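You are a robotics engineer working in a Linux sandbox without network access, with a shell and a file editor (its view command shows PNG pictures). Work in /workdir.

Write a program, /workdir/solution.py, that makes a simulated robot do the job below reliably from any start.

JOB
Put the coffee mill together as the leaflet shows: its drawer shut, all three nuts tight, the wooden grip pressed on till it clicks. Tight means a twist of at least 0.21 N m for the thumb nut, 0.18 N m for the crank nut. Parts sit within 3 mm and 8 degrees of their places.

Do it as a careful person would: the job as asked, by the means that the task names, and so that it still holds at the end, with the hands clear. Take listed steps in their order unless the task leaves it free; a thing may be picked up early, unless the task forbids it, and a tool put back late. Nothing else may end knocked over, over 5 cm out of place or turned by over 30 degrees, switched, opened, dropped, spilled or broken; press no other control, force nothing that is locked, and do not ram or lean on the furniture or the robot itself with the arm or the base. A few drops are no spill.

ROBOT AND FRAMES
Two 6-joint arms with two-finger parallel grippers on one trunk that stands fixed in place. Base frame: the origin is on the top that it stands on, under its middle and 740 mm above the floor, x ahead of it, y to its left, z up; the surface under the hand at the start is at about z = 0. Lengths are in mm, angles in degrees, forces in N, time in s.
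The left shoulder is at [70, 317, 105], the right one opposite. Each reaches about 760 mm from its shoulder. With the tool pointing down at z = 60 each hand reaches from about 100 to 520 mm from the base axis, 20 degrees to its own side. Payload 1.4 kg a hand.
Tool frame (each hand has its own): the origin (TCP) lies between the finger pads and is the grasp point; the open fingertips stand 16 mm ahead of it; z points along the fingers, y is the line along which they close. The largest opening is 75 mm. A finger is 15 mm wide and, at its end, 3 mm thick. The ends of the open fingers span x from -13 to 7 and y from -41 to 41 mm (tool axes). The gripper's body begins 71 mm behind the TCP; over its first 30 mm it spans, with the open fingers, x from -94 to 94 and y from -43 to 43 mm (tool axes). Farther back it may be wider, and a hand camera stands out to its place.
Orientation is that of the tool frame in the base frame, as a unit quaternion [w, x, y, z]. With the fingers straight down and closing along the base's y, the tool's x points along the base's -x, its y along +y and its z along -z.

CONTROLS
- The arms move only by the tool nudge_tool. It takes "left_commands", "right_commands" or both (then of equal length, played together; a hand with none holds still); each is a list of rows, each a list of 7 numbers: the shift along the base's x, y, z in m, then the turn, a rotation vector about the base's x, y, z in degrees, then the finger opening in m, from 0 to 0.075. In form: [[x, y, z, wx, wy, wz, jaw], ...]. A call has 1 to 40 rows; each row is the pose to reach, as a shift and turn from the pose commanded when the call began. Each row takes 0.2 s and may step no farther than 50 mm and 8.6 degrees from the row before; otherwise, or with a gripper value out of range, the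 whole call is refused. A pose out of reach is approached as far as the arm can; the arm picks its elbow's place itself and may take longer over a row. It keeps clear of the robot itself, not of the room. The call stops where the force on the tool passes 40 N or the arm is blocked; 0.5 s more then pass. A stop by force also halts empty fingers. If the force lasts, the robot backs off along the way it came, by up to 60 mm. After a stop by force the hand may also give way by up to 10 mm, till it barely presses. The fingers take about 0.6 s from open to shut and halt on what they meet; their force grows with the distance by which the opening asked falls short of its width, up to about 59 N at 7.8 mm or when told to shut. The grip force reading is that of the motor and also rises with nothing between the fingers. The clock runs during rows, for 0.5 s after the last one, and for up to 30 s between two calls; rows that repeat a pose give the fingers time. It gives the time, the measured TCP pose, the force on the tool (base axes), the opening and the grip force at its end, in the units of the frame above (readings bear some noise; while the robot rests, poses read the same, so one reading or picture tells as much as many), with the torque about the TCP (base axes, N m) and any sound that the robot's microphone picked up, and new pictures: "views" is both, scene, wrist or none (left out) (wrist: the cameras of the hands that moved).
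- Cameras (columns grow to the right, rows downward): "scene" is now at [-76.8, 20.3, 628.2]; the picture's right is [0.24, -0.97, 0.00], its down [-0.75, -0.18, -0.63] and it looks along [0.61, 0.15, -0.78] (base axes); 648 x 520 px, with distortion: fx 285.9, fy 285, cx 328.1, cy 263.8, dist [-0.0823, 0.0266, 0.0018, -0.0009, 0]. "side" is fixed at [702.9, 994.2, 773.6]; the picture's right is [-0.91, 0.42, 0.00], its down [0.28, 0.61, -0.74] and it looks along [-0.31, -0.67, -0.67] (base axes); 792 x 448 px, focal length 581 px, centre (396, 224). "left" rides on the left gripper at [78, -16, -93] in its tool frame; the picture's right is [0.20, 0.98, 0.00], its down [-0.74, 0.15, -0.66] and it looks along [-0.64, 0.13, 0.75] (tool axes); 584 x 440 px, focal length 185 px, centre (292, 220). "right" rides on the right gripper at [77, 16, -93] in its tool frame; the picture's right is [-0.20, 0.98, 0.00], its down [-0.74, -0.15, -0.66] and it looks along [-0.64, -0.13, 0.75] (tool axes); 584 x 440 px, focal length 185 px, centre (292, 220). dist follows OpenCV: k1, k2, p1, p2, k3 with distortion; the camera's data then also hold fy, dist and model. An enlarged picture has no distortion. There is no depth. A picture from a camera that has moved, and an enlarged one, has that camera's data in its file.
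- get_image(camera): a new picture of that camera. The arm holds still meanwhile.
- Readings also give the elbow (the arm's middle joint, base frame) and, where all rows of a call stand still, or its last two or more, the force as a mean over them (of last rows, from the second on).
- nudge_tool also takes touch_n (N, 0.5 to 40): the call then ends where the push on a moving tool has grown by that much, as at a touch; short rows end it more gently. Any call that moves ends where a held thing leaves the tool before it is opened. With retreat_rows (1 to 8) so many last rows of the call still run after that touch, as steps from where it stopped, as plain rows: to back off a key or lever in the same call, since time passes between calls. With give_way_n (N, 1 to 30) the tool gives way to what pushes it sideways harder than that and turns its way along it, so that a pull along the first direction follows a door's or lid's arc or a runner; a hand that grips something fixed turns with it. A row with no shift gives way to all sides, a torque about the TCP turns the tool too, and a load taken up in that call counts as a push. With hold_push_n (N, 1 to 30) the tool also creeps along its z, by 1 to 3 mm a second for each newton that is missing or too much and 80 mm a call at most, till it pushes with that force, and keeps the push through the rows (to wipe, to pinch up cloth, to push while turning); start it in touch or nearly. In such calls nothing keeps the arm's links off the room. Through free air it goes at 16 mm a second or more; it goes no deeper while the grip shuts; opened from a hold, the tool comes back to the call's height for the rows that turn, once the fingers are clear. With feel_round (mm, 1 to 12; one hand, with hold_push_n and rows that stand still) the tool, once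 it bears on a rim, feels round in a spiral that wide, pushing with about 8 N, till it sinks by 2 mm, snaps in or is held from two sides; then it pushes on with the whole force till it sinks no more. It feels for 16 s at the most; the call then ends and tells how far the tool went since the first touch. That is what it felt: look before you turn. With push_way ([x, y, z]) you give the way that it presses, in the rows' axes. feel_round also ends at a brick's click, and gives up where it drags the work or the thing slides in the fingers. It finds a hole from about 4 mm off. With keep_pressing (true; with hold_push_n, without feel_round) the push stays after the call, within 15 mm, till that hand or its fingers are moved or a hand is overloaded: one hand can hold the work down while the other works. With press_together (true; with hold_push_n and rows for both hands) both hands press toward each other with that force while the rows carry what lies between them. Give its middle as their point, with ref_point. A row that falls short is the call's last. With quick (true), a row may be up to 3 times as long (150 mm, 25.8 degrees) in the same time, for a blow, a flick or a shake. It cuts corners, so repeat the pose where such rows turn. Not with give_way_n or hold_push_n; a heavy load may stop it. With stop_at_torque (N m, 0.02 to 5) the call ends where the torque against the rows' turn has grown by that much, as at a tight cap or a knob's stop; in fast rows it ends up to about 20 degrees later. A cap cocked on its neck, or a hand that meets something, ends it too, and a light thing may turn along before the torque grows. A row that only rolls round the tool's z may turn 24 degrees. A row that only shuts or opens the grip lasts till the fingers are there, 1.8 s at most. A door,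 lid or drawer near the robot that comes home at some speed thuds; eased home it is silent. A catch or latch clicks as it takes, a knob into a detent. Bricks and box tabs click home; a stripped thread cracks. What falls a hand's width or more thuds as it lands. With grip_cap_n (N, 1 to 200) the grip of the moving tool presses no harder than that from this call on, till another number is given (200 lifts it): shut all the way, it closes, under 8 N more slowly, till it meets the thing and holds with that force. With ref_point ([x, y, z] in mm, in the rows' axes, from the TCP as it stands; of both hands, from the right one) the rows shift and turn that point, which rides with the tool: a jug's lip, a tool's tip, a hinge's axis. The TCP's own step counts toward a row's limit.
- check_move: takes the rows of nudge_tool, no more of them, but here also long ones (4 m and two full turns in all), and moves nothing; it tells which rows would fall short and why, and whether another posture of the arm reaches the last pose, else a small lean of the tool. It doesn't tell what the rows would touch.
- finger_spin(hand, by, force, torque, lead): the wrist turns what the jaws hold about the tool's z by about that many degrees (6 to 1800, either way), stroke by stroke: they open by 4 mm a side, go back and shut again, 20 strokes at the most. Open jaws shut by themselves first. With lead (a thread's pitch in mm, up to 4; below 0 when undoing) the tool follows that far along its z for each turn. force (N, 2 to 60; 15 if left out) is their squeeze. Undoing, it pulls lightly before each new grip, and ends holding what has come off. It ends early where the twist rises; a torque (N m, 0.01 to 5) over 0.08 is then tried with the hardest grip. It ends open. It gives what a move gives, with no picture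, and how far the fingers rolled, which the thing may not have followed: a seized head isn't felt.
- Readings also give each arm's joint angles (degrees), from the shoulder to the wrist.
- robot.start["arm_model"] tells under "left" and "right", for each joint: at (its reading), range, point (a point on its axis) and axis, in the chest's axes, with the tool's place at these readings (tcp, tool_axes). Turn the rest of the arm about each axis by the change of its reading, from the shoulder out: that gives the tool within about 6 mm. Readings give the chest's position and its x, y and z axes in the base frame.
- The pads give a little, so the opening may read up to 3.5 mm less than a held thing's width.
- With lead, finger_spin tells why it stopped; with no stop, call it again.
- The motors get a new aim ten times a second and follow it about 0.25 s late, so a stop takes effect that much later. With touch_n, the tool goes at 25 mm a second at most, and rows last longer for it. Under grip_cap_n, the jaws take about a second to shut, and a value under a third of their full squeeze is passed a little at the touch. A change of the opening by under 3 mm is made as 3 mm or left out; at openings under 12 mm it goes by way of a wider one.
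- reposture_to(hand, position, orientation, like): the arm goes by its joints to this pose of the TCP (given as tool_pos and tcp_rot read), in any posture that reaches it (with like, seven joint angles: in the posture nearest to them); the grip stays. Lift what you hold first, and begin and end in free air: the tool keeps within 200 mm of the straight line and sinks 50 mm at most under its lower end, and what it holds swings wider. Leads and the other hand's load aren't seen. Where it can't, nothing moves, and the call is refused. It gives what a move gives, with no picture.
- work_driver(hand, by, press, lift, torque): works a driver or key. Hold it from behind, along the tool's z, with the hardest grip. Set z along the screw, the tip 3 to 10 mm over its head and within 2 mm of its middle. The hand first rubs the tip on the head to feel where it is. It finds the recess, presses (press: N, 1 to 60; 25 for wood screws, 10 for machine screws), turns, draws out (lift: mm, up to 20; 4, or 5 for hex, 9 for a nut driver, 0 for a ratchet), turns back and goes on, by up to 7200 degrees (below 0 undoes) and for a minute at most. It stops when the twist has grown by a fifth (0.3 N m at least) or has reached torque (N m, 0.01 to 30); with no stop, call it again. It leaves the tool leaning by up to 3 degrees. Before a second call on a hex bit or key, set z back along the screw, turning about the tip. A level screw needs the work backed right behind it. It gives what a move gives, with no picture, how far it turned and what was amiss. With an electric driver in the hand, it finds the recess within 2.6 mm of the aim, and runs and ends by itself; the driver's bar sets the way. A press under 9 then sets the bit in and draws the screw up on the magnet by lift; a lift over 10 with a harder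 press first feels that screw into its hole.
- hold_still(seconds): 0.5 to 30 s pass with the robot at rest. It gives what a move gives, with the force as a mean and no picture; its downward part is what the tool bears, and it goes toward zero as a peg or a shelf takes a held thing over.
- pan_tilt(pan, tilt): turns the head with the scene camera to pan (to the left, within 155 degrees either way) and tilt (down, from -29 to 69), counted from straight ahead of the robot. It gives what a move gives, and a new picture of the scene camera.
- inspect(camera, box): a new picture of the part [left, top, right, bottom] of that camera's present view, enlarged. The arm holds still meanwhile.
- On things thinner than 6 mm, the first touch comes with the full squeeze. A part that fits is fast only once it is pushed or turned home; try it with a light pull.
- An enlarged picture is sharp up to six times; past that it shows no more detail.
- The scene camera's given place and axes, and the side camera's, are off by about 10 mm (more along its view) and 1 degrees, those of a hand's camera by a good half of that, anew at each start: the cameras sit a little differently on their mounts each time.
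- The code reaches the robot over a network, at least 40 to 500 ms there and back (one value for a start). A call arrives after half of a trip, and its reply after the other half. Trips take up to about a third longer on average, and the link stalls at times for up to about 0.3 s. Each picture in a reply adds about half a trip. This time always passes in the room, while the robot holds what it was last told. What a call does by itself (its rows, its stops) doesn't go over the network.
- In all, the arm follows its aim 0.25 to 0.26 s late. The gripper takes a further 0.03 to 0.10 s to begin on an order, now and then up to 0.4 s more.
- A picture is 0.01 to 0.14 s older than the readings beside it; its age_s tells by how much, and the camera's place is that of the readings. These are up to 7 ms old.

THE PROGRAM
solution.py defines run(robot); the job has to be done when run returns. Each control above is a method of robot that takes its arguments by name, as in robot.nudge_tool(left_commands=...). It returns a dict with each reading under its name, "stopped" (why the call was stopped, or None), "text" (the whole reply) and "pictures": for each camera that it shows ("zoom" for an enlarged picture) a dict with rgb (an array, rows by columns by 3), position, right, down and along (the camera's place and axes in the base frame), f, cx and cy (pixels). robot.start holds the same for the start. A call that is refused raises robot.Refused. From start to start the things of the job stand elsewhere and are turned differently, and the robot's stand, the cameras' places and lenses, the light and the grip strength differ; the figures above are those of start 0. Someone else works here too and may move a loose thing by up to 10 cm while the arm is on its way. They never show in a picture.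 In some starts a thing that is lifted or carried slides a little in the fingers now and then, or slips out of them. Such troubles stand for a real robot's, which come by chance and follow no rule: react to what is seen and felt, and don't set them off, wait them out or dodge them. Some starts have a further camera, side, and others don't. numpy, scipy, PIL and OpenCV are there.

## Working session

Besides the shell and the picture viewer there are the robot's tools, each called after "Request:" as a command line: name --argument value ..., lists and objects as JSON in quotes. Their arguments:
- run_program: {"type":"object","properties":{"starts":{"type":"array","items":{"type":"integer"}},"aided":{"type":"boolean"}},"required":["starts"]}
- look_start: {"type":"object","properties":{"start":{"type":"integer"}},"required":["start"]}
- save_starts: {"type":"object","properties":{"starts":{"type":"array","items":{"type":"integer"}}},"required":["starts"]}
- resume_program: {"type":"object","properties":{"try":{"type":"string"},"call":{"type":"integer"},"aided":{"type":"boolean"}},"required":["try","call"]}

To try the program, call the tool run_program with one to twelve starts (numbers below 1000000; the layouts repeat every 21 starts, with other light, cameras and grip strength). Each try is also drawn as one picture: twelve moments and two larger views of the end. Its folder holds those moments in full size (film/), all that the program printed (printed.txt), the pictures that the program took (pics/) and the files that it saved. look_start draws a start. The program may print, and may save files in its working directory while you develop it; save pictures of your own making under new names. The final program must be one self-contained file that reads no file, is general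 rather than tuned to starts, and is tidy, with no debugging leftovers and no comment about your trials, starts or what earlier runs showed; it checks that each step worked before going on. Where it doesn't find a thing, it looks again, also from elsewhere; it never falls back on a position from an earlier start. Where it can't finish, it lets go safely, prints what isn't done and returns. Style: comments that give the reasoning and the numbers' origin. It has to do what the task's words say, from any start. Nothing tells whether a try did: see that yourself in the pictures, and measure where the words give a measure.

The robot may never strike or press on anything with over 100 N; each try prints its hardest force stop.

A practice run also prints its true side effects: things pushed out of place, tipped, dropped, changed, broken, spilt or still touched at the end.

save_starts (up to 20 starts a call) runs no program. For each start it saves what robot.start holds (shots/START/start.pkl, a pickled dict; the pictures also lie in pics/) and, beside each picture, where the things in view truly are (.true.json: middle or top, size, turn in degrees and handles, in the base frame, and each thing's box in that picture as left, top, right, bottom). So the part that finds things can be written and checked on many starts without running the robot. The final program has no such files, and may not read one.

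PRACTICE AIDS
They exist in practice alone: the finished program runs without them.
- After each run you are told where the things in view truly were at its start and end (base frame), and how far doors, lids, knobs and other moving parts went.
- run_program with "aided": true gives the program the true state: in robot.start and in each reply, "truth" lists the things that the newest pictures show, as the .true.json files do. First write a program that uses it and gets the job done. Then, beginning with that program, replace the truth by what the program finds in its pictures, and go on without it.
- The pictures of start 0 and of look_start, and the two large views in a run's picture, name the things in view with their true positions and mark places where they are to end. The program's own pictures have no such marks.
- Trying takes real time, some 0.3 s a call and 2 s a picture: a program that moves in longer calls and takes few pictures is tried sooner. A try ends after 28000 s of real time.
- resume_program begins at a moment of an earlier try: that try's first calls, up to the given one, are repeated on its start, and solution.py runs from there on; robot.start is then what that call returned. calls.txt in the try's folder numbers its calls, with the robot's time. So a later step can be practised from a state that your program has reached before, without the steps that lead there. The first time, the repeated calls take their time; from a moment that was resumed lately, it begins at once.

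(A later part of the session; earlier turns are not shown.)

```bash
cd /workdir && cat src/d_vision.py src/d_wcolour.py
```

```text
# --------------------------------------------------------------------------------------
# Pictures, and fitting a mesh to the edges in them.
# --------------------------------------------------------------------------------------

class View:
    """An undistorted picture with its camera's pose (axes: right, down, along)."""

    def __init__(self, picture, camera=None):
        self.rgb = np.ascontiguousarray(picture["rgb"])
        self.f, self.centre = float(picture["f"]), vec(picture["cx"], picture["cy"]) - 0.5
        self.size = vec(*self.rgb.shape[1::-1])
        self.camera = camera_pose(picture) if camera is None else camera
        self.hiders = []            # meshes in the camera's own frame, such as the fingers
        self.blind = np.zeros(self.rgb.shape[:2], np.uint8)         # where the arms may show
        # The root lifts the faint edges between dark faces; the blur takes the grain out.
        self.smooth = cv2.GaussianBlur(np.sqrt(self.rgb.astype(np.float32) + 8) * 16, (0, 0), 0.9)
        self._blurred, self._grain = {1: self.smooth}, {}

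    def local(self, points):
        return (np.asarray(points, float) - self.camera[:3, 3]) @ self.camera[:3, :3]

    def pixels(self, local):
        return local[..., :2] / np.maximum(local[..., 2:], 1e-3) * self.f + self.centre

    def project(self, points):
        return self.pixels(self.local(points))

    def inside(self, pixels, margin=2):
        return ((pixels > margin) & (pixels < self.size - 1 - margin)).all(-1)

    def rays(self, pixels):
        d = (np.asarray(pixels, float) - self.centre) / self.f
        return np.concatenate([d, np.ones(d.shape[:-1] + (1,))], -1) @ self.camera[:3, :3].T

    def on_level(self, pixels, z):
        """Where the lines of sight through these pixels meet the height z."""
        d, eye = self.rays(pixels), self.camera[:3, 3]
        return eye + d * ((z - eye[2]) / np.minimum(d[..., 2:], -1e-3))

    def sample(self, pixels, image=None):
        at = np.asarray(pixels, np.float32)
        image = self.smooth if image is None else image
        # remap wants a picture of places, with sides under 32768.
        count = at.size // 2
        grid = np.resize(at, (count // 256 + 1, 256, 2))
        values = cv2.remap(image, grid, None, cv2.INTER_LINEAR, borderMode=cv2.BORDER_REPLICATE)
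        return values.reshape(-1, *image.shape[2:])[:count].reshape(at.shape[:-1] + image.shape[2:])

    def blurred(self, scale):
        if scale not in self._blurred:
            self._blurred[scale] = cv2.GaussianBlur(self.smooth, (0, 0), 0.6 * scale)
        return self._blurred[scale]

    def grain(self, shrink):
        """Edge directions (as doubled angles, so their sense doesn't count), each weighted from
        0 for a plain face to 1 for a clear edge, in the picture made `shrink` times smaller."""
        if shrink not in self._grain:
            image = np.ascontiguousarray(self.blurred(shrink)[::shrink, ::shrink])
            gx, gy = (cv2.Sobel(image, cv2.CV_32F, *d, scale=1 / 8) for d in ((1, 0), (0, 1)))
            xx, yy, xy = (gx * gx).sum(2), (gy * gy).sum(2), (gx * gy).sum(2)
            full = xx + yy + 16.0 * shrink ** 0.5
            self._grain[shrink] = np.dstack([(xx - yy) / full, 2 * xy / full])
        return self._grain[shrink]


def camera_pose(picture):
    u, _, vt = np.linalg.svd(np.column_stack([picture["right"], picture["down"], picture["along"]]))
    return pose(picture["position"], u @ vt)


def hidden(local_points, solids, tolerance=0.6):
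    """Which points lie behind a face of these (points, faces) pairs, all in the camera's frame."""
    found = np.zeros(len(local_points), bool)
    if not len(local_points):
        return found
    distance = np.linalg.norm(local_points, axis=1)
    rays = (local_points / distance[:, None]).astype(np.float32)
    for points, faces in solids:
        a, b, c = points[faces].transpose(1, 0, 2)
        walls = np.stack([np.cross(a, b), np.cross(b, c), np.cross(c, a)])
        volume = (walls[0] * c).sum(1)
        walls, volume = walls[:, volume < -1e-6].astype(np.float32), volume[volume < -1e-6]
        i, k = np.nonzero((rays @ walls[0].T <= 0) & (rays @ walls[1].T <= 0) & (rays @ walls[2].T <= 0))
        reach = volume[k] / np.minimum((walls[:, k].sum(0) * rays[i]).sum(1), -1e-9)
        found[i[reach < distance[i] - tolerance]] = True
    return found


def solids_in(view, mesh, T, others):
    placed = [(mesh, T)] + list(others)
    return [(view.local(apply(P, m.points)), m.faces) for m, P in placed] + [(m.points, m.faces) for m in view.hiders]


def outline(view, mesh, T, others=(), count=350):
    """Points spread evenly along the mesh's visible edges: (edge number, share of its length)."""
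    local = view.local(apply(T, mesh.points))
    eye = apply(inv(T), view.camera[:3, 3])
    front = ((eye - mesh.points[mesh.faces[:, 0]]) * mesh.normals).sum(1) > 0
    a, b, left, right = mesh.edges.T
    drawn = (front[left] != front[right]) | (mesh.creased & front[left])
    drawn = np.nonzero(drawn & (local[a, 2] > 12) & (local[b, 2] > 12))[0]
    if not len(drawn):
        return drawn, np.zeros(0)
    at = view.pixels(local)
    ends = np.cumsum(np.minimum(np.linalg.norm(at[a[drawn]] - at[b[drawn]], axis=1), 900) + 1e-9)
    marks = np.arange(0.5, ends[-1], max(2.0, ends[-1] / (3 * count)))
    k = np.searchsorted(ends, marks)
    share = 1 - (ends[k] - marks) / np.diff(ends, prepend=0)[k]
    edge = drawn[k]
    points = local[a[edge]] + share[:, None] * (local[b[edge]] - local[a[edge]])
    at = view.pixels(points)
    keep = np.nonzero(view.inside(at, 4) & (view.sample(at, view.blind) == 0))[0]
    keep = keep[np.linspace(0, len(keep) - 1, min(len(keep), 2 * count)).astype(int)]
    keep = keep[~hidden(points[keep], solids_in(view, mesh, T, others))]
    return edge[keep], share[keep]


def patches(view, mesh, T, others=(), count=200):
    """Points spread evenly over the mesh as it shows: the points, their paints, and whether each is in sight."""
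    corners = mesh.points[mesh.faces]
    toward = apply(inv(T), view.camera[:3, 3]) - corners[:, 0]
    shown = np.cumsum(np.maximum((toward * mesh.normals).sum(1), 0) * mesh.areas)
    face = np.searchsorted(shown, (np.arange(count) + 0.5) / count * shown[-1])
    points = np.einsum("nk,nkj->nj", np.random.default_rng(0).dirichlet((1, 1, 1), count), corners[face])
    own = ~hidden(view.local(apply(T, points)), solids_in(view, mesh, T, ())[:1])
    local = view.local(apply(T, points[own]))
    seen = (local[:, 2] > 12) & view.inside(view.pixels(local)) & ~hidden(local, solids_in(view, mesh, T, others)[1:])
    return points[own], mesh.paints[face[own]], seen


def edge_points(mesh, edge, share):
    """The points themselves and their edges' directions, in the mesh's frame."""
    a, b = mesh.points[mesh.edges[edge, 0]], mesh.points[mesh.edges[edge, 1]]
    return a + share[:, None] * (b - a), (b - a) / (np.linalg.norm(b - a, axis=1, keepdims=True) + 1e-12)


def drawn_at(view, T, points, directions):
    """Where edge points fall in the picture, and the unit normals of their edges there."""
    at = view.project(apply(T, points))
    run = view.project(apply(T, points + 0.1 * directions)) - at
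    run /= np.linalg.norm(run, axis=1, keepdims=True) + 1e-12
    return at, np.c_[-run[:, 1], run[:, 0]]


def nearest_edges(view, at, normals, reach):
    """For each point, the offset along its normal to the likeliest edge within reach (pixels),
    and how clear that edge is, from 0 to 1."""
    scale = 1 if reach < 8 else 2 if reach < 16 else 4      # a wide search heeds bold edges only
    steps = np.arange(-math.ceil(reach / scale) - 2, math.ceil(reach / scale) + 2.01, 0.5) * scale
    run = np.c_[normals[:, 1], -normals[:, 0]]
    line = at[:, None] + steps[None, :, None] * normals[:, None]
    profile = sum(view.sample(line + s * run[:, None], view.blurred(scale)) for s in (-2.0, 0.0, 2.0)) / 3
    slope = np.linalg.norm(profile[:, 4:] - profile[:, :-4], axis=2) / 2
    before, here, after = slope[:, :-2], slope[:, 1:-1], slope[:, 2:]
    offsets = steps[3:-3]
    clear = here ** 2 / (here ** 2 + 3.0 ** 2 * scale)
    worth = np.where((here >= before) & (here > after), clear * np.exp(-0.5 * (offsets / (0.6 * reach)) ** 2), 0)
    i, k = np.arange(len(at)), worth.argmax(1)
    fine = 0.25 * (before - after)[i, k] / np.minimum((before - 2 * here + after)[i, k], -1e-6)
    return offsets[k] + scale * np.clip(fine, -0.25, 0.25), np.where(worth[i, k] > 0, clear[i, k], 0)


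def best_shifts(view, at, normals, reach, shrink, count=1):
    """The shifts of the whole outline, within reach (pixels), that lay it best on the edges."""
    grain = view.grain(shrink)
    r = int(reach / shrink) + 1
    spots = np.round(at / shrink).astype(int)
    low, high = spots.min(0), spots.max(0) + 1
    template = np.zeros((high[1] - low[1], high[0] - low[0], 2), np.float32)
    np.add.at(template, (spots[:, 1] - low[1], spots[:, 0] - low[0]),
              np.c_[normals[:, 0] ** 2 - normals[:, 1] ** 2, 2 * normals[:, 0] * normals[:, 1]])
    padded = np.pad(grain, ((r + 1, r + 1), (r + 1, r + 1), (0, 0)))
    window = padded[low[1] + 1:high[1] + 2 * r + 1, low[0] + 1:high[0] + 2 * r + 1]
    score = cv2.matchTemplate(np.ascontiguousarray(window), template, cv2.TM_CCORR) / len(at)
    y, x = np.mgrid[-r:r + 1, -r:r + 1]
    score *= 1 - 0.15 * (x * x + y * y) / r ** 2
    peaks = np.argwhere(score == ndimage.maximum_filter(score, 5))
    peaks = peaks[np.argsort(-score[peaks[:, 0], peaks[:, 1]])[:count]]
    return [(float(score[j, i]), vec(i - r, j - r) * shrink) for j, i in peaks]


def spread(shift, turn, axes=None):
    """Covariance of a pose's error (shift, then turn) from standard deviations along given axes."""
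    A = np.kron(np.eye(2), np.eye(3) if axes is None else axes[:3, :3])
    return A @ np.diag(np.r_[np.broadcast_to(shift, 3), np.broadcast_to(turn, 3)] ** 2 + 1e-8) @ A.T


def stepped(T, step, pivot):
    """T after a step (shift, turn about the pivot) in base axes."""
    return shifted(turned(T, step[3:], pivot), step[:3])


def motion_rows(view, world, pivot):
    """How the pixels of these points move with each of a step's six numbers."""
    local = view.local(world)
    dx = np.c_[np.ones(len(local)), np.zeros(len(local)), -local[:, 0] / local[:, 2]]
    dy = np.c_[np.zeros(len(local)), np.ones(len(local)), -local[:, 1] / local[:, 2]]
    d = np.stack([dx, dy], 1) @ view.camera[:3, :3].T * (view.f / local[:, 2])[:, None, None]
    return np.concatenate([d, np.cross((world - pivot)[:, None], d) * np.pi / 180], 2)


class Fit:
    """A fitted pose: its covariance, and the share of the outline that lies on real edges."""

    def __init__(self, T, cover=0.0, count=0, covariance=None, step=None, strain=0.0):
        self.T, self.cover, self.count, self.covariance = T, cover, count, covariance
        self.step, self.strain = np.zeros(6) if step is None else step, strain

    @property
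    def p(self):
        return self.T[:3, 3]

    def merit(self):
        return self.cover - 0.004 * self.strain ** 2


def refine(views, mesh, T0, prior, pivot, others=(), step=None, reaches=(7, 5, 3.5, 2.5, 2), count=350):
    """Gauss-Newton on the distances between the drawn and the seen edges, held toward T0 by the prior."""
    step = np.zeros(6) if step is None else step.copy()
    stiffness = np.linalg.inv(prior)
    fit = Fit(T0)
    for round_, reach in enumerate(reaches):
        T = stepped(T0, step, pivot)
        if round_ in (0, len(reaches) - 3):
            marks = [edge_points(mesh, *outline(view, mesh, T, others, count)) for view in views]
        rows, misses, clears = [], [], []
        for view, (points, directions) in zip(views, marks):
            if len(points):
                at, normals = drawn_at(view, T, points, directions)
                miss, clear = nearest_edges(view, at, normals, reach)
                rows.append(np.einsum("nk,nkj->nj", normals, motion_rows(view, apply(T, points), pivot + step[:3])))
                misses.append(miss)
                clears.append(clear)
        if sum(map(len, misses)) < 12:
            return Fit(T)
        J, miss, clear = np.vstack(rows), np.concatenate(misses), np.concatenate(clears)
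        change = np.zeros(6)
        for _ in range(4):
            left = miss - J @ change
            # Neighbouring points err alike, so all of them together count as 60 of 0.5 px each.
            weight = clear / (1 + (left / (0.3 * reach)) ** 2) ** 2 * min(1, 60 / len(miss)) / max(0.5, reach / 8) ** 2
            information = J.T @ (J * weight[:, None]) + stiffness
            change = np.linalg.solve(information, J.T @ (weight * miss) - stiffness @ step)
        step += change
        cover = float(np.mean(clear * np.exp(-0.5 * ((miss - J @ change) / 1.2) ** 2)))
        fit = Fit(stepped(T0, step, pivot), cover, len(miss), np.linalg.inv(information), step,
                  float(np.sqrt(step @ stiffness @ step)))
    return fit


def locate(view, mesh, T0, prior, pivot=None, others=(), turns=(0,), tries=2, more_views=(), restarts=0):
    """Find a mesh near T0: slide its outline over the picture as far as the prior allows, at
    each of the turns about its own axis, then refine the best places from coarse to fine.
    Restarts shake the best fit loose from where it may have caught on the wrong edges."""
    pivot = apply(T0, mesh.points.mean(0)) if pivot is None else pivot
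    starts = []
    for turn in turns:
        T = T0 @ pose(R=rz(turn))
        points, directions = edge_points(mesh, *outline(view, mesh, T, others, 200))
        if len(points) < 12:
            continue
        rows = motion_rows(view, apply(T, points), pivot)
        G = rows.mean(0)
        scatter = G @ prior @ G.T + np.eye(2) * 0.01
        reach = min(3 * math.sqrt(np.linalg.eigvalsh(scatter)[1]) + 3, 300)
        gain = prior @ G.T @ np.linalg.inv(scatter)
        # What a shift can't mend: how far the outline may still be warped, in pixels.
        rest = prior - gain @ G @ prior
        warp = math.sqrt(np.einsum("nki,ij,nkj->", rows, rest, rows) / len(rows))
        # The outline is tried nearer and farther too, along the way it warps most.
        root = np.linalg.cholesky(rest + 1e-9 * np.eye(6))
        worst = root @ np.linalg.svd(rows.reshape(-1, 6) @ root, full_matrices=False)[2][0]
        for share in (0,) if warp < 2 else (0, -1.2, 1.2) if warp < 6 else (0, -0.7, 0.7, -1.4, 1.4, -2.1, 2.1):
            at, normals = drawn_at(view, stepped(T, share * worst, pivot), points, directions)
            seen = view.inside(at)
            if seen.sum() >= 12:
                shrink = 4 if warp > 6 else 2 if warp > 2 or reach > 60 and np.ptp(at, axis=0).max() > 70 else 1
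                starts += [(score * (1 - 0.02 * share ** 2), T, share * worst + gain @ shift, warp)
                           for score, shift in best_shifts(view, at[seen], normals[seen], reach, shrink, tries)]
    starts.sort(key=lambda start: -start[0])
    fits = [refine([view, *more_views], mesh, T, prior, pivot, others, step,
                   [r for r in (24, 16, 11) if r < 2 * warp] + [7, 5, 3.5, 2.5, 2])
            for score, T, step, warp in starts[:tries] if score > 0.6 * starts[0][0]]
    best = max(fits, key=Fit.merit, default=Fit(T0))
    dice = np.random.default_rng(0)
    for attempt in range(restarts if fits else 0):
        # Two starts that end at one well covered place are enough.
        if best.cover > 0.6 and sum(fit.cover > best.cover - 0.03 for fit in fits) >= 2:
            break
        origin = stepped(best.T, np.r_[-best.step[:3], 0, 0, 0], pivot)
        origin = stepped(origin, np.r_[0, 0, 0, -best.step[3:]], pivot)
        shake = np.linalg.cholesky(prior) @ dice.normal(0, 0.25 + 0.25 * (attempt % 3), 6)
        # The outline's middle stays where it was found; only its warp changes.
        fits.append(refine([view, *more_views], mesh, origin, prior, pivot, others, best.step + shake - gain @ G @ shake,
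                           [r for r in (32, 24, 16, 16, 11, 11) if r < 3 * warp] + [7, 7, 5, 3.5, 2.5, 2], 200))
        best = max(fits, key=Fit.merit)
    return best


# --------------------------------------------------------------------------------------
# Colour. Light and colour cast differ from camera to camera, so a pixel's tint (log red/green,
# log blue/green, log green) is counted from the table's. Each paint is the box of tints that
# its faces were measured to have.
# --------------------------------------------------------------------------------------

DARK = ((0.07, 0.07, -1.6), (0.15, 0.15, -0.45))
PALE_WOOD = ((0.20, -0.27, -0.8), (0.40, -0.12, 0.4))
YELLOW = ((0.10, -0.60, -0.8), (0.38, -0.25, 0.7))
PAINTS = {"table": ((-0.02, -0.03, -1.0), (0.035, 0.035, 0.5)),
          "black": DARK, "iron": DARK, "plinth": DARK,
          "steel": ((0.07, 0.07, -0.3), (0.14, 0.14, 0.6)),
          "mirror": ((-0.02, -0.02, -1.0), (0.045, 0.045, -0.25)),      # bright steel mirrors the table in its sides
          "white": ((0.065, -0.02, -0.5), (0.14, 0.06, 0.6)),
          "beech": PALE_WOOD, "oak": PALE_WOOD,
          "brass": YELLOW, "bronze": YELLOW,
          "walnut": ((0.22, -0.14, -1.4), (0.45, 0.03, -0.25)),
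          "red": ((0.50, -0.02, -1.7), (1.20, 0.15, -0.4)),
          "blue": ((-0.40, 0.30, -0.9), (-0.05, 0.80, 0.3))}
TINT_BLUR = vec(0.03, 0.03, 0.15)


def tints(view):
    logs = np.log(cv2.GaussianBlur(view.rgb.astype(np.float32), (0, 0), 1.0) + 6)
    return np.dstack([logs[..., 0] - logs[..., 1], logs[..., 2] - logs[..., 1], logs[..., 1]])


def table_tint(view):
    """The table is the greenest of the picture's common tints."""
    tint = tints(view)[::4, ::4].reshape(-1, 3)
    counts, reds, blues = np.histogram2d(tint[:, 0], tint[:, 1], 100, [[-0.5, 0.5], [-0.6, 0.4]])
    counts = ndimage.gaussian_filter(counts, 1.5)
    peaks = np.argwhere((counts == ndimage.maximum_filter(counts, 7)) & (counts > 0.06 * counts.max()))
    red, blue = peaks[peaks.sum(1).argmin()]
    return np.median(tint[np.abs(tint[:, :2] - (reds[red], blues[blue]) - 0.005).max(1) < 0.03], 0)


def fill(mask, view, points, faces=None, grow=0.0):
    """Mark where a mesh, or else the hull of some points, shows in a view, `grow` mm wider."""
    local = view.local(points)
    ahead = local[:, 2] > 15
    if ahead.sum() < 3:
        return
    at = np.round(np.clip(view.pixels(local), -5000, 5000)).astype(np.int32)
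    width = int(min(2 * grow * view.f / np.median(local[ahead, 2]), 200))
    for corners in [cv2.convexHull(at[ahead])] if faces is None else at[faces[ahead[faces].all(1)]]:
        cv2.fillConvexPoly(mask, corners, 1)
        if width > 1:
            cv2.polylines(mask, [corners], True, 1, width)


class Colours:
    """What the pixels of a view look like. Those of `covered` tell nothing, since the robot or a
    known thing shows there; those of `beyond` lie past the table's edge."""

    def __init__(self, view, table):
        self.view, self.tint, self._likeness = view, tints(view) - table, {}
        # The table is brighter in some places than in others.
        sample = self.tint[::6, ::6].reshape(-1, 3)
        self.tint[..., 2] -= np.median(np.r_[np.zeros(300), sample[np.abs(sample[:, :2]).max(1) < 0.04, 2]])
        self.covered, self.beyond = view.blind.copy(), np.ones_like(view.blind)
        green = cv2.findNonZero(cv2.morphologyEx((self.like("table") > 0.7).astype(np.uint8), cv2.MORPH_OPEN, np.ones((7, 7))))
        self.table_hull = np.zeros((0, 2), np.int32) if green is None else cv2.convexHull(green)[:, 0]
        if len(self.table_hull):
            cv2.fillConvexPoly(self.beyond, self.table_hull, 0)

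    def like(self, paint):
        if PAINTS[paint] not in self._likeness:
            low, high = np.array(PAINTS[paint], np.float32)
            out = np.maximum(np.maximum(low - self.tint, self.tint - high), 0) / TINT_BLUR.astype(np.float32)
            self._likeness[PAINTS[paint]] = np.exp(-0.5 * np.einsum("ijk,ijk->ij", out, out))
        return self._likeness[PAINTS[paint]]

    def blobs(self, least=50.0):
        """Patches of over `least` square mm that are neither table nor known, as pixels; largest first."""
        strange = ((self.like("table") < 0.4) & (self.covered == 0) & (self.beyond == 0)).astype(np.uint8)
        count, labels, stats, middles = cv2.connectedComponentsWithStats(cv2.morphologyEx(strange, cv2.MORPH_OPEN, np.ones((2, 2))))
        areas = stats[:, 4] * (self.view.local(self.view.on_level(middles, 0))[:, 2] / self.view.f) ** 2
        return [np.argwhere(labels == k)[:, ::-1] for k in 1 + np.argsort(-areas[1:]) if areas[k] > least]

    def area(self, paint, blob):
        """The square mm of a blob that show a paint."""
        depth = self.view.local(self.view.on_level(blob.mean(0), 0))[2]
        return self.like(paint)[blob[:, 1], blob[:, 0]].sum() * (depth / self.view.f) ** 2

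    def agreement(self, mesh, T, shifts=((0, 0),)):
        """How well a mesh's paints show where it is drawn, with bare table around it: up to 1, for
        each of these shifts in pixels. Also the share of it that is in sight."""
        view = self.view
        points, paints, _ = patches(view, mesh, T, count=70)
        known = np.isin(paints, list(PAINTS))
        inner, paints = view.project(apply(T, points[known])), paints[known]
        hull = cv2.convexHull(np.clip(view.project(apply(T, mesh.points)), -5000, 5000).astype(np.float32))[:, 0]
        if len(inner) < 5 or len(hull) < 3:
            return np.zeros(len(shifts)), np.zeros(len(shifts))
        ends = np.cumsum(np.linalg.norm(hull - np.roll(hull, 1, 0), axis=1))
        outer = np.column_stack([np.interp(np.arange(32) / 32 * ends[-1], ends, hull[:, k], period=ends[-1]) for k in (0, 1)])
        away = outer - outer.mean(0)
        lengths = np.linalg.norm(away, axis=1, keepdims=True) + 1e-9
        outer += away / lengths * (2 + 0.12 * lengths.mean())

        def looked_up(at):
            spots = np.round(at + np.asarray(shifts)[:, None]).astype(int)
            x, y = np.clip(spots, 0, view.size.astype(int) - 1).transpose(2, 0, 1)
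            return x, y, view.inside(spots, 0) & (self.covered[y, x] == 0)

        x, y, open_ = looked_up(inner)
        own = np.zeros(x.shape)
        for paint in set(paints):
            own[:, paints == paint] = self.like(paint)[y[:, paints == paint], x[:, paints == paint]]
        inside = ((1.3 * own - 0.3 - 0.4 * self.like("table")[y, x] * (paints != "mirror")) * open_).sum(1) / (open_.sum(1) + 0.05 * len(inner))
        shown = open_.mean(1)
        x, y, open_ = looked_up(outer)
        open_ &= self.beyond[y, x] == 0
        main = max(sorted(set(paints)), key=lambda paint: (paint != "mirror") * (paints == paint).sum())
        outside = ((self.like("table")[y, x] - self.like(main)[y, x]) * open_).sum(1) / (open_.sum(1) + 3)
        return 0.6 * inside + 0.45 * outside, shown

    def guess(self, kind, stance, blob):
        """The best poses of a thing on this blob by its colours: (agreement, pose), best first."""
        view, middle = self.view, apply(stance, kind.middle) * (1, 1, 0)
        centre = view.on_level(blob.mean(0), 0)
        size = kind.radius * view.f / view.local(centre)[2]
        stride = max(size / 6, 1.5)
        spots = np.unique(np.round(blob[::int(stride)] / stride), axis=0) * stride
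        spots = np.unique(np.vstack([spots + stride * vec(i, j) for i in (-2, 0, 2) for j in (-2, 0, 2)]), axis=0)
        spots = spots[::len(spots) // 3000 + 1]
        period = kind.period if abs(stance[2, 2]) > 0.9 else 360
        found = []
        for yaw in range(0, period or 1, 15):
            at = centre
            # The perspective changes over a large blob, so the mesh is drawn again where it did best.
            for _ in range(2):
                T = flat(*at[:2], yaw) @ pose(-middle) @ stance
                score, shown = self.agreement(kind.mesh, T, spots - view.project(at))
                score *= np.clip(shown / 0.6, 0, 1)
                before, at = at, view.on_level(spots[score.argmax()], 0)
                if norm(at - before) < 25:
                    break
            found.append((float(score.max()), shifted(T, at - before)))
        found.sort(key=lambda pair: -pair[0])
        return [(score, T) for k, (score, T) in enumerate(found)
                if all(abs(wrap(rotvec(T @ inv(P))[2], period or 1)) > 20 for _, P in found[:k])]

    def straight_feet(self, length):
        """Poses of boards that face the camera: where the table ends on a straight line of this length."""
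        view, bare = self.view, (self.like("table") > 0.5).astype(np.uint8)
        inner = cv2.erode(1 - self.beyond, np.ones((9, 9))) & (1 - self.covered)
        ends = cv2.dilate(bare, np.ones((3, 3))) & (1 - bare) & inner
        points = view.on_level(np.argwhere(ends)[:, ::-1], 0)
        points = points[np.linalg.norm(points, axis=1) < 1200]
        # Along a line, its edge counts for it, bare table against it, and what is covered neither way.
        support = np.where(cv2.dilate(ends, np.ones((3, 3))), 1, np.where(self.covered, 0.2, -bare.astype(float))).astype(np.float32)
        marks, window = np.arange(-1200, 1200, 10.0), round(length / 10)
        stencil = np.r_[-np.ones(3), np.ones(window), -np.ones(3)] / window
        found = []
        for yaw in range(0, 180, 2):
            counts, offsets = np.histogram(points @ along(yaw + 90), np.arange(-1200, 1200, 5))
            for k in np.argsort(-counts)[:3]:
                line = np.outer(marks, along(yaw)) + (offsets[k] + 2.5) * along(yaw + 90)
                at = view.project(line)
                score = np.convolve(view.sample(at, support) * view.inside(at), stencil, "same")
                T = flat(*line[score.argmax(), :2], yaw)
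                found.append((score.max(), T if T[:3, 1] @ (T[:3, 3] - view.camera[:3, 3]) > 0 else T @ flat(0, 0, 180)))
        kept = []
        for score, T in sorted(found, key=lambda pair: -pair[0]):
            if score > 0.35 and all(distance > 70 or angle > 15 for distance, angle in (apart(T, P) for P in kept)):
                kept.append(T)
        return kept[:5]
```

```bash
cd /workdir && cat src/f_room.py src/g_rig.py
```

```text
# --------------------------------------------------------------------------------------
# Keeping clear. The arm is a heap of balls (x, y, z, radius); everything else is blocks.
# --------------------------------------------------------------------------------------

def finger_balls():
    balls = []
    for z in (13.9, 10, 5, 0, -6, -13, -21, -30, -40, -50):
        front, back, thick = (np.interp(z, FINGER[:, 0], FINGER[:, k]) for k in (2, 3, 5))
        radius = thick / 2
        count = int((front - back) / max(5, 1.5 * radius)) + 1
        balls += [(x, radius, z, radius) for x in np.linspace(back + 0.7 * radius, front - 0.7 * radius, count)]
    return np.array(balls + [(x, 16, -60, 12) for x in np.linspace(-84, -4, 6)])


FINGER_BALLS = finger_balls()
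FINGERS = slice(12, 12 + 2 * len(FINGER_BALLS))         # where they are among a whole arm's balls
# The rack housing and the motor behind it, each with 3 mm to spare.
BODY_BALLS = np.array([(x, y, -74, 15) for x in np.linspace(-79, -9, 5) for y in np.linspace(-34, 34, 5)]
                      + [(-44, 0, z, 34) for z in (-100, -125, -150)] + [(-76, 0, -105, 20)])
# What is always there: the head's pole, and the arms' columns and foot plates.
POLE = [post(45, 0, 70), post(28, 70, 700)]
FOOT = [post(52, 0, 150), slab(-40, 40, -103, 103, 0, 14)]
FIXTURES = [lathe([(52, 0), (52, 20), (28, 70)], "black", False, 12), lathe([(26, z) for z in range(0, 560, 60)], "black", False, 12).at(pose(R=ry(-16)))] + [
    mesh.at(flat(*ARM_FOOT[side][:2])) for side in SIDES
    for mesh in (cuboid(-37, 37, -101, 101, 0, 8, "black"), lathe([(56, 0), (56, 150)], "black", False, 12))]
SPHERE = np.array([unit(v) for v in itertools.product((-1, 0, 1), repeat=3) if any(v)])


def hand_balls(gap, camera):
    one = FINGER_BALLS + (0, gap / 2, 0, 0)
    stalk = [(*(vec(-16, 0, -110) * (1 - share) + camera * share), 8) for share in np.linspace(0.1, 0.85, 7)]
    return np.vstack([one, one * (1, -1, 1, 1), BODY_BALLS, stalk, [(*(camera + (5, 0, -6)), 19)]])


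def link_balls(side, q):
    """Balls of the upper arm, forearm and wrist, with 8 mm to spare; and the tool's pose."""
    shoulder, elbow, wrist, cross, T = arm_points(side, q)
    knee = elbow + rz(q[0]) @ ry(q[1] + q[2]) @ vec(FOREARM[0], 0, 55)
    steps = np.linspace(0, 1, 5)[:, None]
    centres = np.vstack([shoulder + (0.2 + 0.8 * steps) * (elbow - shoulder), knee + steps * (wrist - knee), (wrist + cross) / 2, cross])
    return np.c_[centres, [50] * 5 + [42] * 5 + [45, 45]], T


def placed_blocks(blocks, T):
    """Blocks in the base frame: x, y, cosine, sine, half length, half width, rounding, bottom, top."""
    blocks = np.asarray(blocks, float)
    centres = apply(T, np.c_[blocks[:, :2], np.zeros(len(blocks))])
    return np.c_[centres[:, :2], np.tile(T[:2, 0], (len(blocks), 1)), blocks[:, 2:5], blocks[:, 5:] + T[2, 3]]


def gaps_to(blocks, balls):
    """The distance from each ball (rows) to each block (columns); below 0 they overlap."""
    dx, dy = balls[:, :1] - blocks[:, 0], balls[:, 1:2] - blocks[:, 1]
    u = np.abs(dx * blocks[:, 2] + dy * blocks[:, 3]) - blocks[:, 4]
    v = np.abs(dy * blocks[:, 2] - dx * blocks[:, 3]) - blocks[:, 5]
    aside = np.hypot(np.maximum(u, 0), np.maximum(v, 0)) + np.minimum(np.maximum(u, v), 0) - blocks[:, 6]
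    above = np.maximum(blocks[:, 7] - balls[:, 2:3], balls[:, 2:3] - blocks[:, 8])
    return np.hypot(np.maximum(aside, 0), np.maximum(above, 0)) + np.minimum(np.maximum(aside, above), 0) - balls[:, 3:]


def blocks_near(blocks, balls):
    reach = blocks[:, 4:7].sum(1, keepdims=True) + 60
    return ((blocks[:, :2] + reach > balls[:, :2].min(0)) & (blocks[:, :2] - reach < balls[:, :2].max(0))).all(1)


def least_gap(balls, others):
    return float((np.linalg.norm(balls[:, None, :3] - others[:, :3], axis=2) - balls[:, 3:] - others[:, 3]).min())


def balls_of(kind):
    """Balls that fill a part's blocks, for when it is carried."""
    balls = []
    for x, y, a, b, rounding, low, high in kind.blocks:
        half = vec(a + rounding, b + rounding, (high - low) / 2)
        radius = min(half.min(), 12)
        grid = [np.linspace(-h + radius, h - radius, math.ceil((h - radius) / max(radius, 6)) + 1) for h in half]
        for u, v, w in itertools.product(*grid):
            out = math.hypot(u, v) / max(rounding - radius, 1e-6) if a == b == 0 else 0
            balls.append((x + u / max(out, 1), y + v / max(out, 1), (low + high) / 2 + w, radius))
    return np.array(balls)


class Room:
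    """What one arm has to keep clear of, and paths through it."""

    def __init__(self, side, camera, blocks, other_arm, limits=()):
        self.side, self.camera, self.other_arm = side, camera, other_arm
        other = ARM_FOOT[SIDES[side == "left"]]
        self.solids = np.vstack([placed_blocks(POLE, np.eye(4)), placed_blocks(FOOT, flat(*other[:2])), *blocks])
        self.limits = list(limits)          # the wall and the like, which only the arm's far half can reach
        self.own_foot = placed_blocks(FOOT, flat(*ARM_FOOT[side][:2]))
        self._hands = {}

    def balls(self, q, gap, load=None):
        """The arm at these true joint angles; `load` is balls in the tool frame."""
        if gap not in self._hands:
            self._hands[gap] = hand_balls(gap, self.camera)
        hand = self._hands[gap] if load is None else np.vstack([self._hands[gap], load])
        links, T = link_balls(self.side, q)
        return np.vstack([links, np.c_[apply(T, hand[:, :3]), hand[:, 3]]])

    def gaps(self, q, balls):
        """The clearance of each ball."""
        links, hand = balls[:FINGERS.start], balls[FINGERS.start:]
        gaps = balls[:, 2] - balls[:, 3]
        # With the wrist over its own column, the controller no longer knows which way to swing.
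        gaps[0] = min(gaps[0], gaps_to(self.own_foot, hand).min() - 10, least_gap(hand[-40:], links[:4]) - 5,
                      ((links[[9, 11], :2] - ARM_FOOT[self.side][:2]) @ along(q[0])[:2]).min() - 50,
                      *(gaps_to(limit, balls[5:]).min() for limit in self.limits))
        if self.other_arm is not None:
            gaps[0] = min(gaps[0], least_gap(balls[::2], self.other_arm) - 15)
        near = blocks_near(self.solids, balls)
        return np.minimum(gaps, gaps_to(self.solids[near], balls).min(1)) if near.any() else gaps

    def at_joints(self, q, gap, load=None):
        return float(self.gaps(q, self.balls(q, gap, load)).min())

    def at(self, T, gap, load=None):
        """The clearance at a tool pose; -99 if it is out of reach."""
        q = solve_arm(self.side, T)
        return -99.0 if q is None or (q < JOINT_LOW).any() or (q > JOINT_HIGH).any() else self.at_joints(q, gap, load)

    def free_run(self, a, b, gap, load, margin):
        """Whether the straight run between two sets of joint angles keeps the margin."""
        # The most that any point of the arm moves, in mm for each degree of each joint.
        travel = float(np.abs(b - a) @ vec(11, 11, 8, 5, 3.5, 2.2))
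        done = 0.0
        while done < travel:
            clear = self.at_joints(a + (b - a) * done / travel, gap, load)
            if clear < margin:
                return False
            done += max(6.0, min(clear, 60) - margin / 2)
        return True

    def path(self, a, b, gap, load=None, margin=18):
        """Joint angles to pass through from a to b, or None. Grows a tree from each end."""
        # The ends may lie close to things, so each first rises to where the margin holds.
        ends = [self.way_out(q, gap, load, margin) for q in (a, b)]
        margin = min(margin, *(self.at_joints(end[-1], gap, load) - 1 for end in ends))
        if margin < 2:
            return None

        def free(p, q):
            return self.free_run(p, q, gap, load, margin)

        dice = np.random.default_rng(0)
        trees = [[[end[-1]]] for end in ends]
        way = [ends[0][-1], ends[1][-1]] if free(ends[0][-1], ends[1][-1]) else None
        for attempt in range(600):
            if way:
                break
            # Halfway and higher is tried first; later the guesses stray ever farther.
            guess = a + (b - a) * dice.uniform(-0.1, 1.1, 6) + dice.normal(0, min(8 + attempt, 40), 6) - vec(0, 20, 5, 15, 0, 0) * dice.uniform(0, 1.5)
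            guess = np.clip(guess, JOINT_LOW, JOINT_HIGH)
            if self.at_joints(guess, gap, load) < margin:
                continue
            grown = []
            for tree in trees:
                branch = min(tree, key=lambda branch: norm(branch[-1] - guess))
                if free(branch[-1], guess):
                    tree.append(branch + [guess])
                    grown.append(tree[-1])
            if len(grown) == 2:
                way = grown[0] + grown[1][-2::-1]
        if way is None:
            return None
        short = [way[0]]
        while len(way) > 1:
            way = way[next(k for k in range(len(way) - 1, 0, -1) if k == 1 or free(way[0], way[k])):]
            short.append(way[0])
        return ends[0][:-1] + short + ends[1][-2::-1]

    def way_out(self, q, gap, load, margin):
        """Short steps from q, each to more clearance, till the margin holds."""
        way, clear = [q], self.at_joints(q, gap, load)
        while clear < margin + 2 and len(way) < 12:
            T = forward(self.side, way[-1])
            inward = unit((ARM_FOOT[self.side] - T[:3, 3]) * (1, 1, 0))
            steps = [shifted(T, 8 * unit(d)) for d in (Z, -T[:3, 2], Z + inward, inward, Z - inward, Z + T[:3, 1], Z - T[:3, 1])]
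            gained, best = max(((self.at(step, gap, load), step) for step in steps), key=lambda pair: pair[0])
            if gained < clear + 0.3:
                break
            way.append(solve_arm(self.side, best))
            clear = gained
        return way


# --------------------------------------------------------------------------------------
# The robot. Callers give and get true poses; the calibration turns them into readings.
# --------------------------------------------------------------------------------------

class Trouble(Exception):
    """A step didn't work as planned."""


class Arm:
    def __init__(self, side, rig):
        self.side, self.rig = side, rig
        self.q = self.read = self.aim = None                   # read joints and pose, commanded pose
        self.gap = self.twist = None                           # read opening, and torque about the vertical
        self.jaw = 75.0                                        # commanded opening
        self.held = self.hold = self.grasp = None              # the thing, its pose in the tool frame, how it was taken

    def take(self, reply):
        w, *xyz = reply[self.side + "_tcp_rot"]
        R = Rotation.from_quat([*xyz, w]).as_matrix()
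        by_joints = forward(self.side, joints_from_reading(self.side, reply[self.side + "_joint angles"]))
        # Both readings of the orientation are rounded, so their mean is better than either.
        self.read = pose(reply[self.side + "_tool_pos"], between(pose(R=R), by_joints, 0.5)[:3, :3])
        q = solve_arm(self.side, self.read)
        self.q = joints_from_reading(self.side, reply[self.side + "_joint angles"]) if q is None else q
        self.gap, self.twist = reply[self.side + "_finger_gap"], reply[self.side + "_torque"][2]
        if self.aim is None:
            self.aim = self.read

    @property
    def T(self):
        return self.rig.bearings.tool(self.side, self.q)

    @property
    def other(self):
        return self.rig.arms[SIDES[self.side == "left"]]

    @property
    def true_q(self):
        return self.q + self.rig.bearings.bend(self.side, self.q)

    @property
    def aimed(self):
        """The true pose that the present command stands for."""
        q = solve_arm(self.side, self.aim)
        return self.rig.bearings.tool(self.side, self.q if q is None else q)

    def command_for(self, T):
        q = solve_arm(self.side, T)
        if q is None:
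            raise Trouble("a pose is out of reach")
        return forward(self.side, self.rig.bearings.reading_for(self.side, q))

    def play(self, aims, jaws=None, pressing=False, **options):
        """Send commanded poses as rows, with an opening for each."""
        jaws = np.broadcast_to(self.jaw if jaws is None else jaws, len(aims))
        for first in range(0, len(aims), 40):
            part = list(zip(aims[first:first + 40], jaws[first:first + 40]))
            rows = [[float(v) for v in (*(A[:3, 3] - self.aim[:3, 3]) / 1000, *rotvec(A @ inv(self.aim)), np.clip(jaw, 0, 75) / 1000)]
                    for A, jaw in part]
            try:
                reply = self.rig.take(self.rig.robot.nudge_tool(**{self.side + "_commands": rows}, **options))
            except self.rig.robot.Refused as refusal:
                raise Trouble(f"a move was refused: {refusal}") from refusal
            self.aim, self.jaw = part[-1][0], float(part[-1][1])
            distance, angle = apart(self.aim, self.read)
            if reply["stopped"] or "out of reach" in reply["text"] and (distance > 70 or angle > 20 or not pressing and distance > 15):
                self.aim = self.read
                raise Trouble(reply["stopped"] or "the arm couldn't follow")
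        return reply

    def glide(self, aims, pace=1.0, jaw=None, rest=0):
        """Run through commanded poses, easing in and out. At pace 1 a row is 40 mm or 7.5 degrees."""
        aims = [self.aim] + list(aims)
        marks = np.cumsum([0] + [max(d / 40, a / 7.5, 1e-6) for d, a in map(apart, aims, aims[1:])]) / pace
        rows = []
        for start, end in itertools.pairwise(np.linspace(0, marks[-1], math.ceil(marks[-1] / 33) + 1)):
            count = math.ceil(end - start + min(2.0, 1.5 * (end - start)))
            speeds = np.minimum(1, np.minimum(np.arange(count) + 1, count - np.arange(count)) / 3)
            for mark in start + (end - start) * np.cumsum(speeds) / speeds.sum():
                k = min(max(np.searchsorted(marks, mark), 1), len(aims) - 1)
                rows.append(between(aims[k - 1], aims[k], (mark - marks[k - 1]) / (marks[k] - marks[k - 1])))
        return self.play(rows + rows[-1:] * rest, jaw)

    def line(self, *poses, speed=100, jaw=None, rest=0):
        """Straight lines through true poses, at up to `speed` mm/s."""
        return self.glide([self.command_for(T) for T in poses], speed / 200, jaw, rest)

    def follow(self, path, pace=1.0, jaw=None, rest=0):
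        """Along a path of true joint angles."""
        dense = [a + (b - a) * share for a, b in itertools.pairwise(path)
                 for share in np.linspace(0, 1, math.ceil(np.abs(b - a).max() / 4) + 2)[1:]]
        return self.glide([forward(self.side, self.rig.bearings.reading_for(self.side, q)) for q in dense], pace, jaw, rest)

    def trim(self, share=1.0):
        """Rows are relative, so a load's droop is made good by counting from where the hand is."""
        self.aim = between(self.aim, self.read, share)

    def grip(self, jaw, **options):
        return self.play([self.aim] * 2, jaw, **options)


class Rig:
    def __init__(self, robot):
        self.robot = robot
        self.arms = {side: Arm(side, self) for side in SIDES}
        self.take(robot.start)
        self.lenses = dict(robot.start["pictures"])
        self.bearings = Bearings({side: inv(self.arms[side].read) @ camera_pose(self.lenses[side]) for side in SIDES})

    def take(self, reply):
        for arm in self.arms.values():
            if arm.side + "_tool_pos" in reply:
                arm.take(reply)
        return reply

    def turn_head(self, pan, tilt):
        reply = self.take(self.robot.pan_tilt(pan=float(pan), tilt=float(np.clip(tilt, -29, 69))))
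        self.lenses["scene"] = reply["pictures"]["scene"]

    def given(self, name):
        return camera_pose(self.lenses["scene"]) if name == "scene" else self.arms[name].q.copy()

    def box_around(self, name, points):
        """The box of that camera's picture that holds these points, of the picture's own shape."""
        lens = self.lenses[name]
        size = vec(*lens["rgb"].shape[1::-1])
        if points is None:
            return [0, 0, *size]
        local = apply(inv(self.bearings.camera(name, self.given(name))), points)
        rays = np.clip(local[:, :2] / np.maximum(local[:, 2:], 10), -1.7, 1.7)
        k1, k2 = lens.get("dist", (0, 0))[:2]
        squares = (rays ** 2).sum(1, keepdims=True)
        at = rays * (1 + k1 * squares + k2 * squares ** 2) * lens["f"] + (lens["cx"], lens["cy"])
        low, high = np.clip(at.min(0), 0, size), np.clip(at.max(0), 0, size)
        half = size / 2 * np.clip(((high - low) / size).max(), 1 / 6, 1)      # sharp up to six times
        middle = np.clip((low + high) / 2, half, size - half)
        return [*(middle - half), *(middle + half)]

    def look(self, name, points=None, around=0.0):
        """A picture, enlarged to show these points with `around` mm to spare."""
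        if points is not None:
            points = np.atleast_2d(points)
            points = (points[::len(points) // 200 + 1, None] + around * np.vstack([np.eye(3), -np.eye(3)])).reshape(-1, 3)
        box = [float(v) for v in self.box_around(name, points)]
        picture = self.robot.inspect(camera=name, box=box)["pictures"]["zoom"]
        given = camera_pose(picture) if name == "scene" else self.given(name)
        view = View(picture, self.bearings.camera(name, given))
        view.name, view.given = name, given
        if name != "scene":
            view.hiders = [finger_mesh(self.arms[name].gap).at(inv(self.bearings.mount(name)))]
        return view

    def renew(self, view):
        """Bring a view's camera pose up to date with the calibration."""
        view.camera = self.bearings.camera(view.name, view.given)
        return view
```

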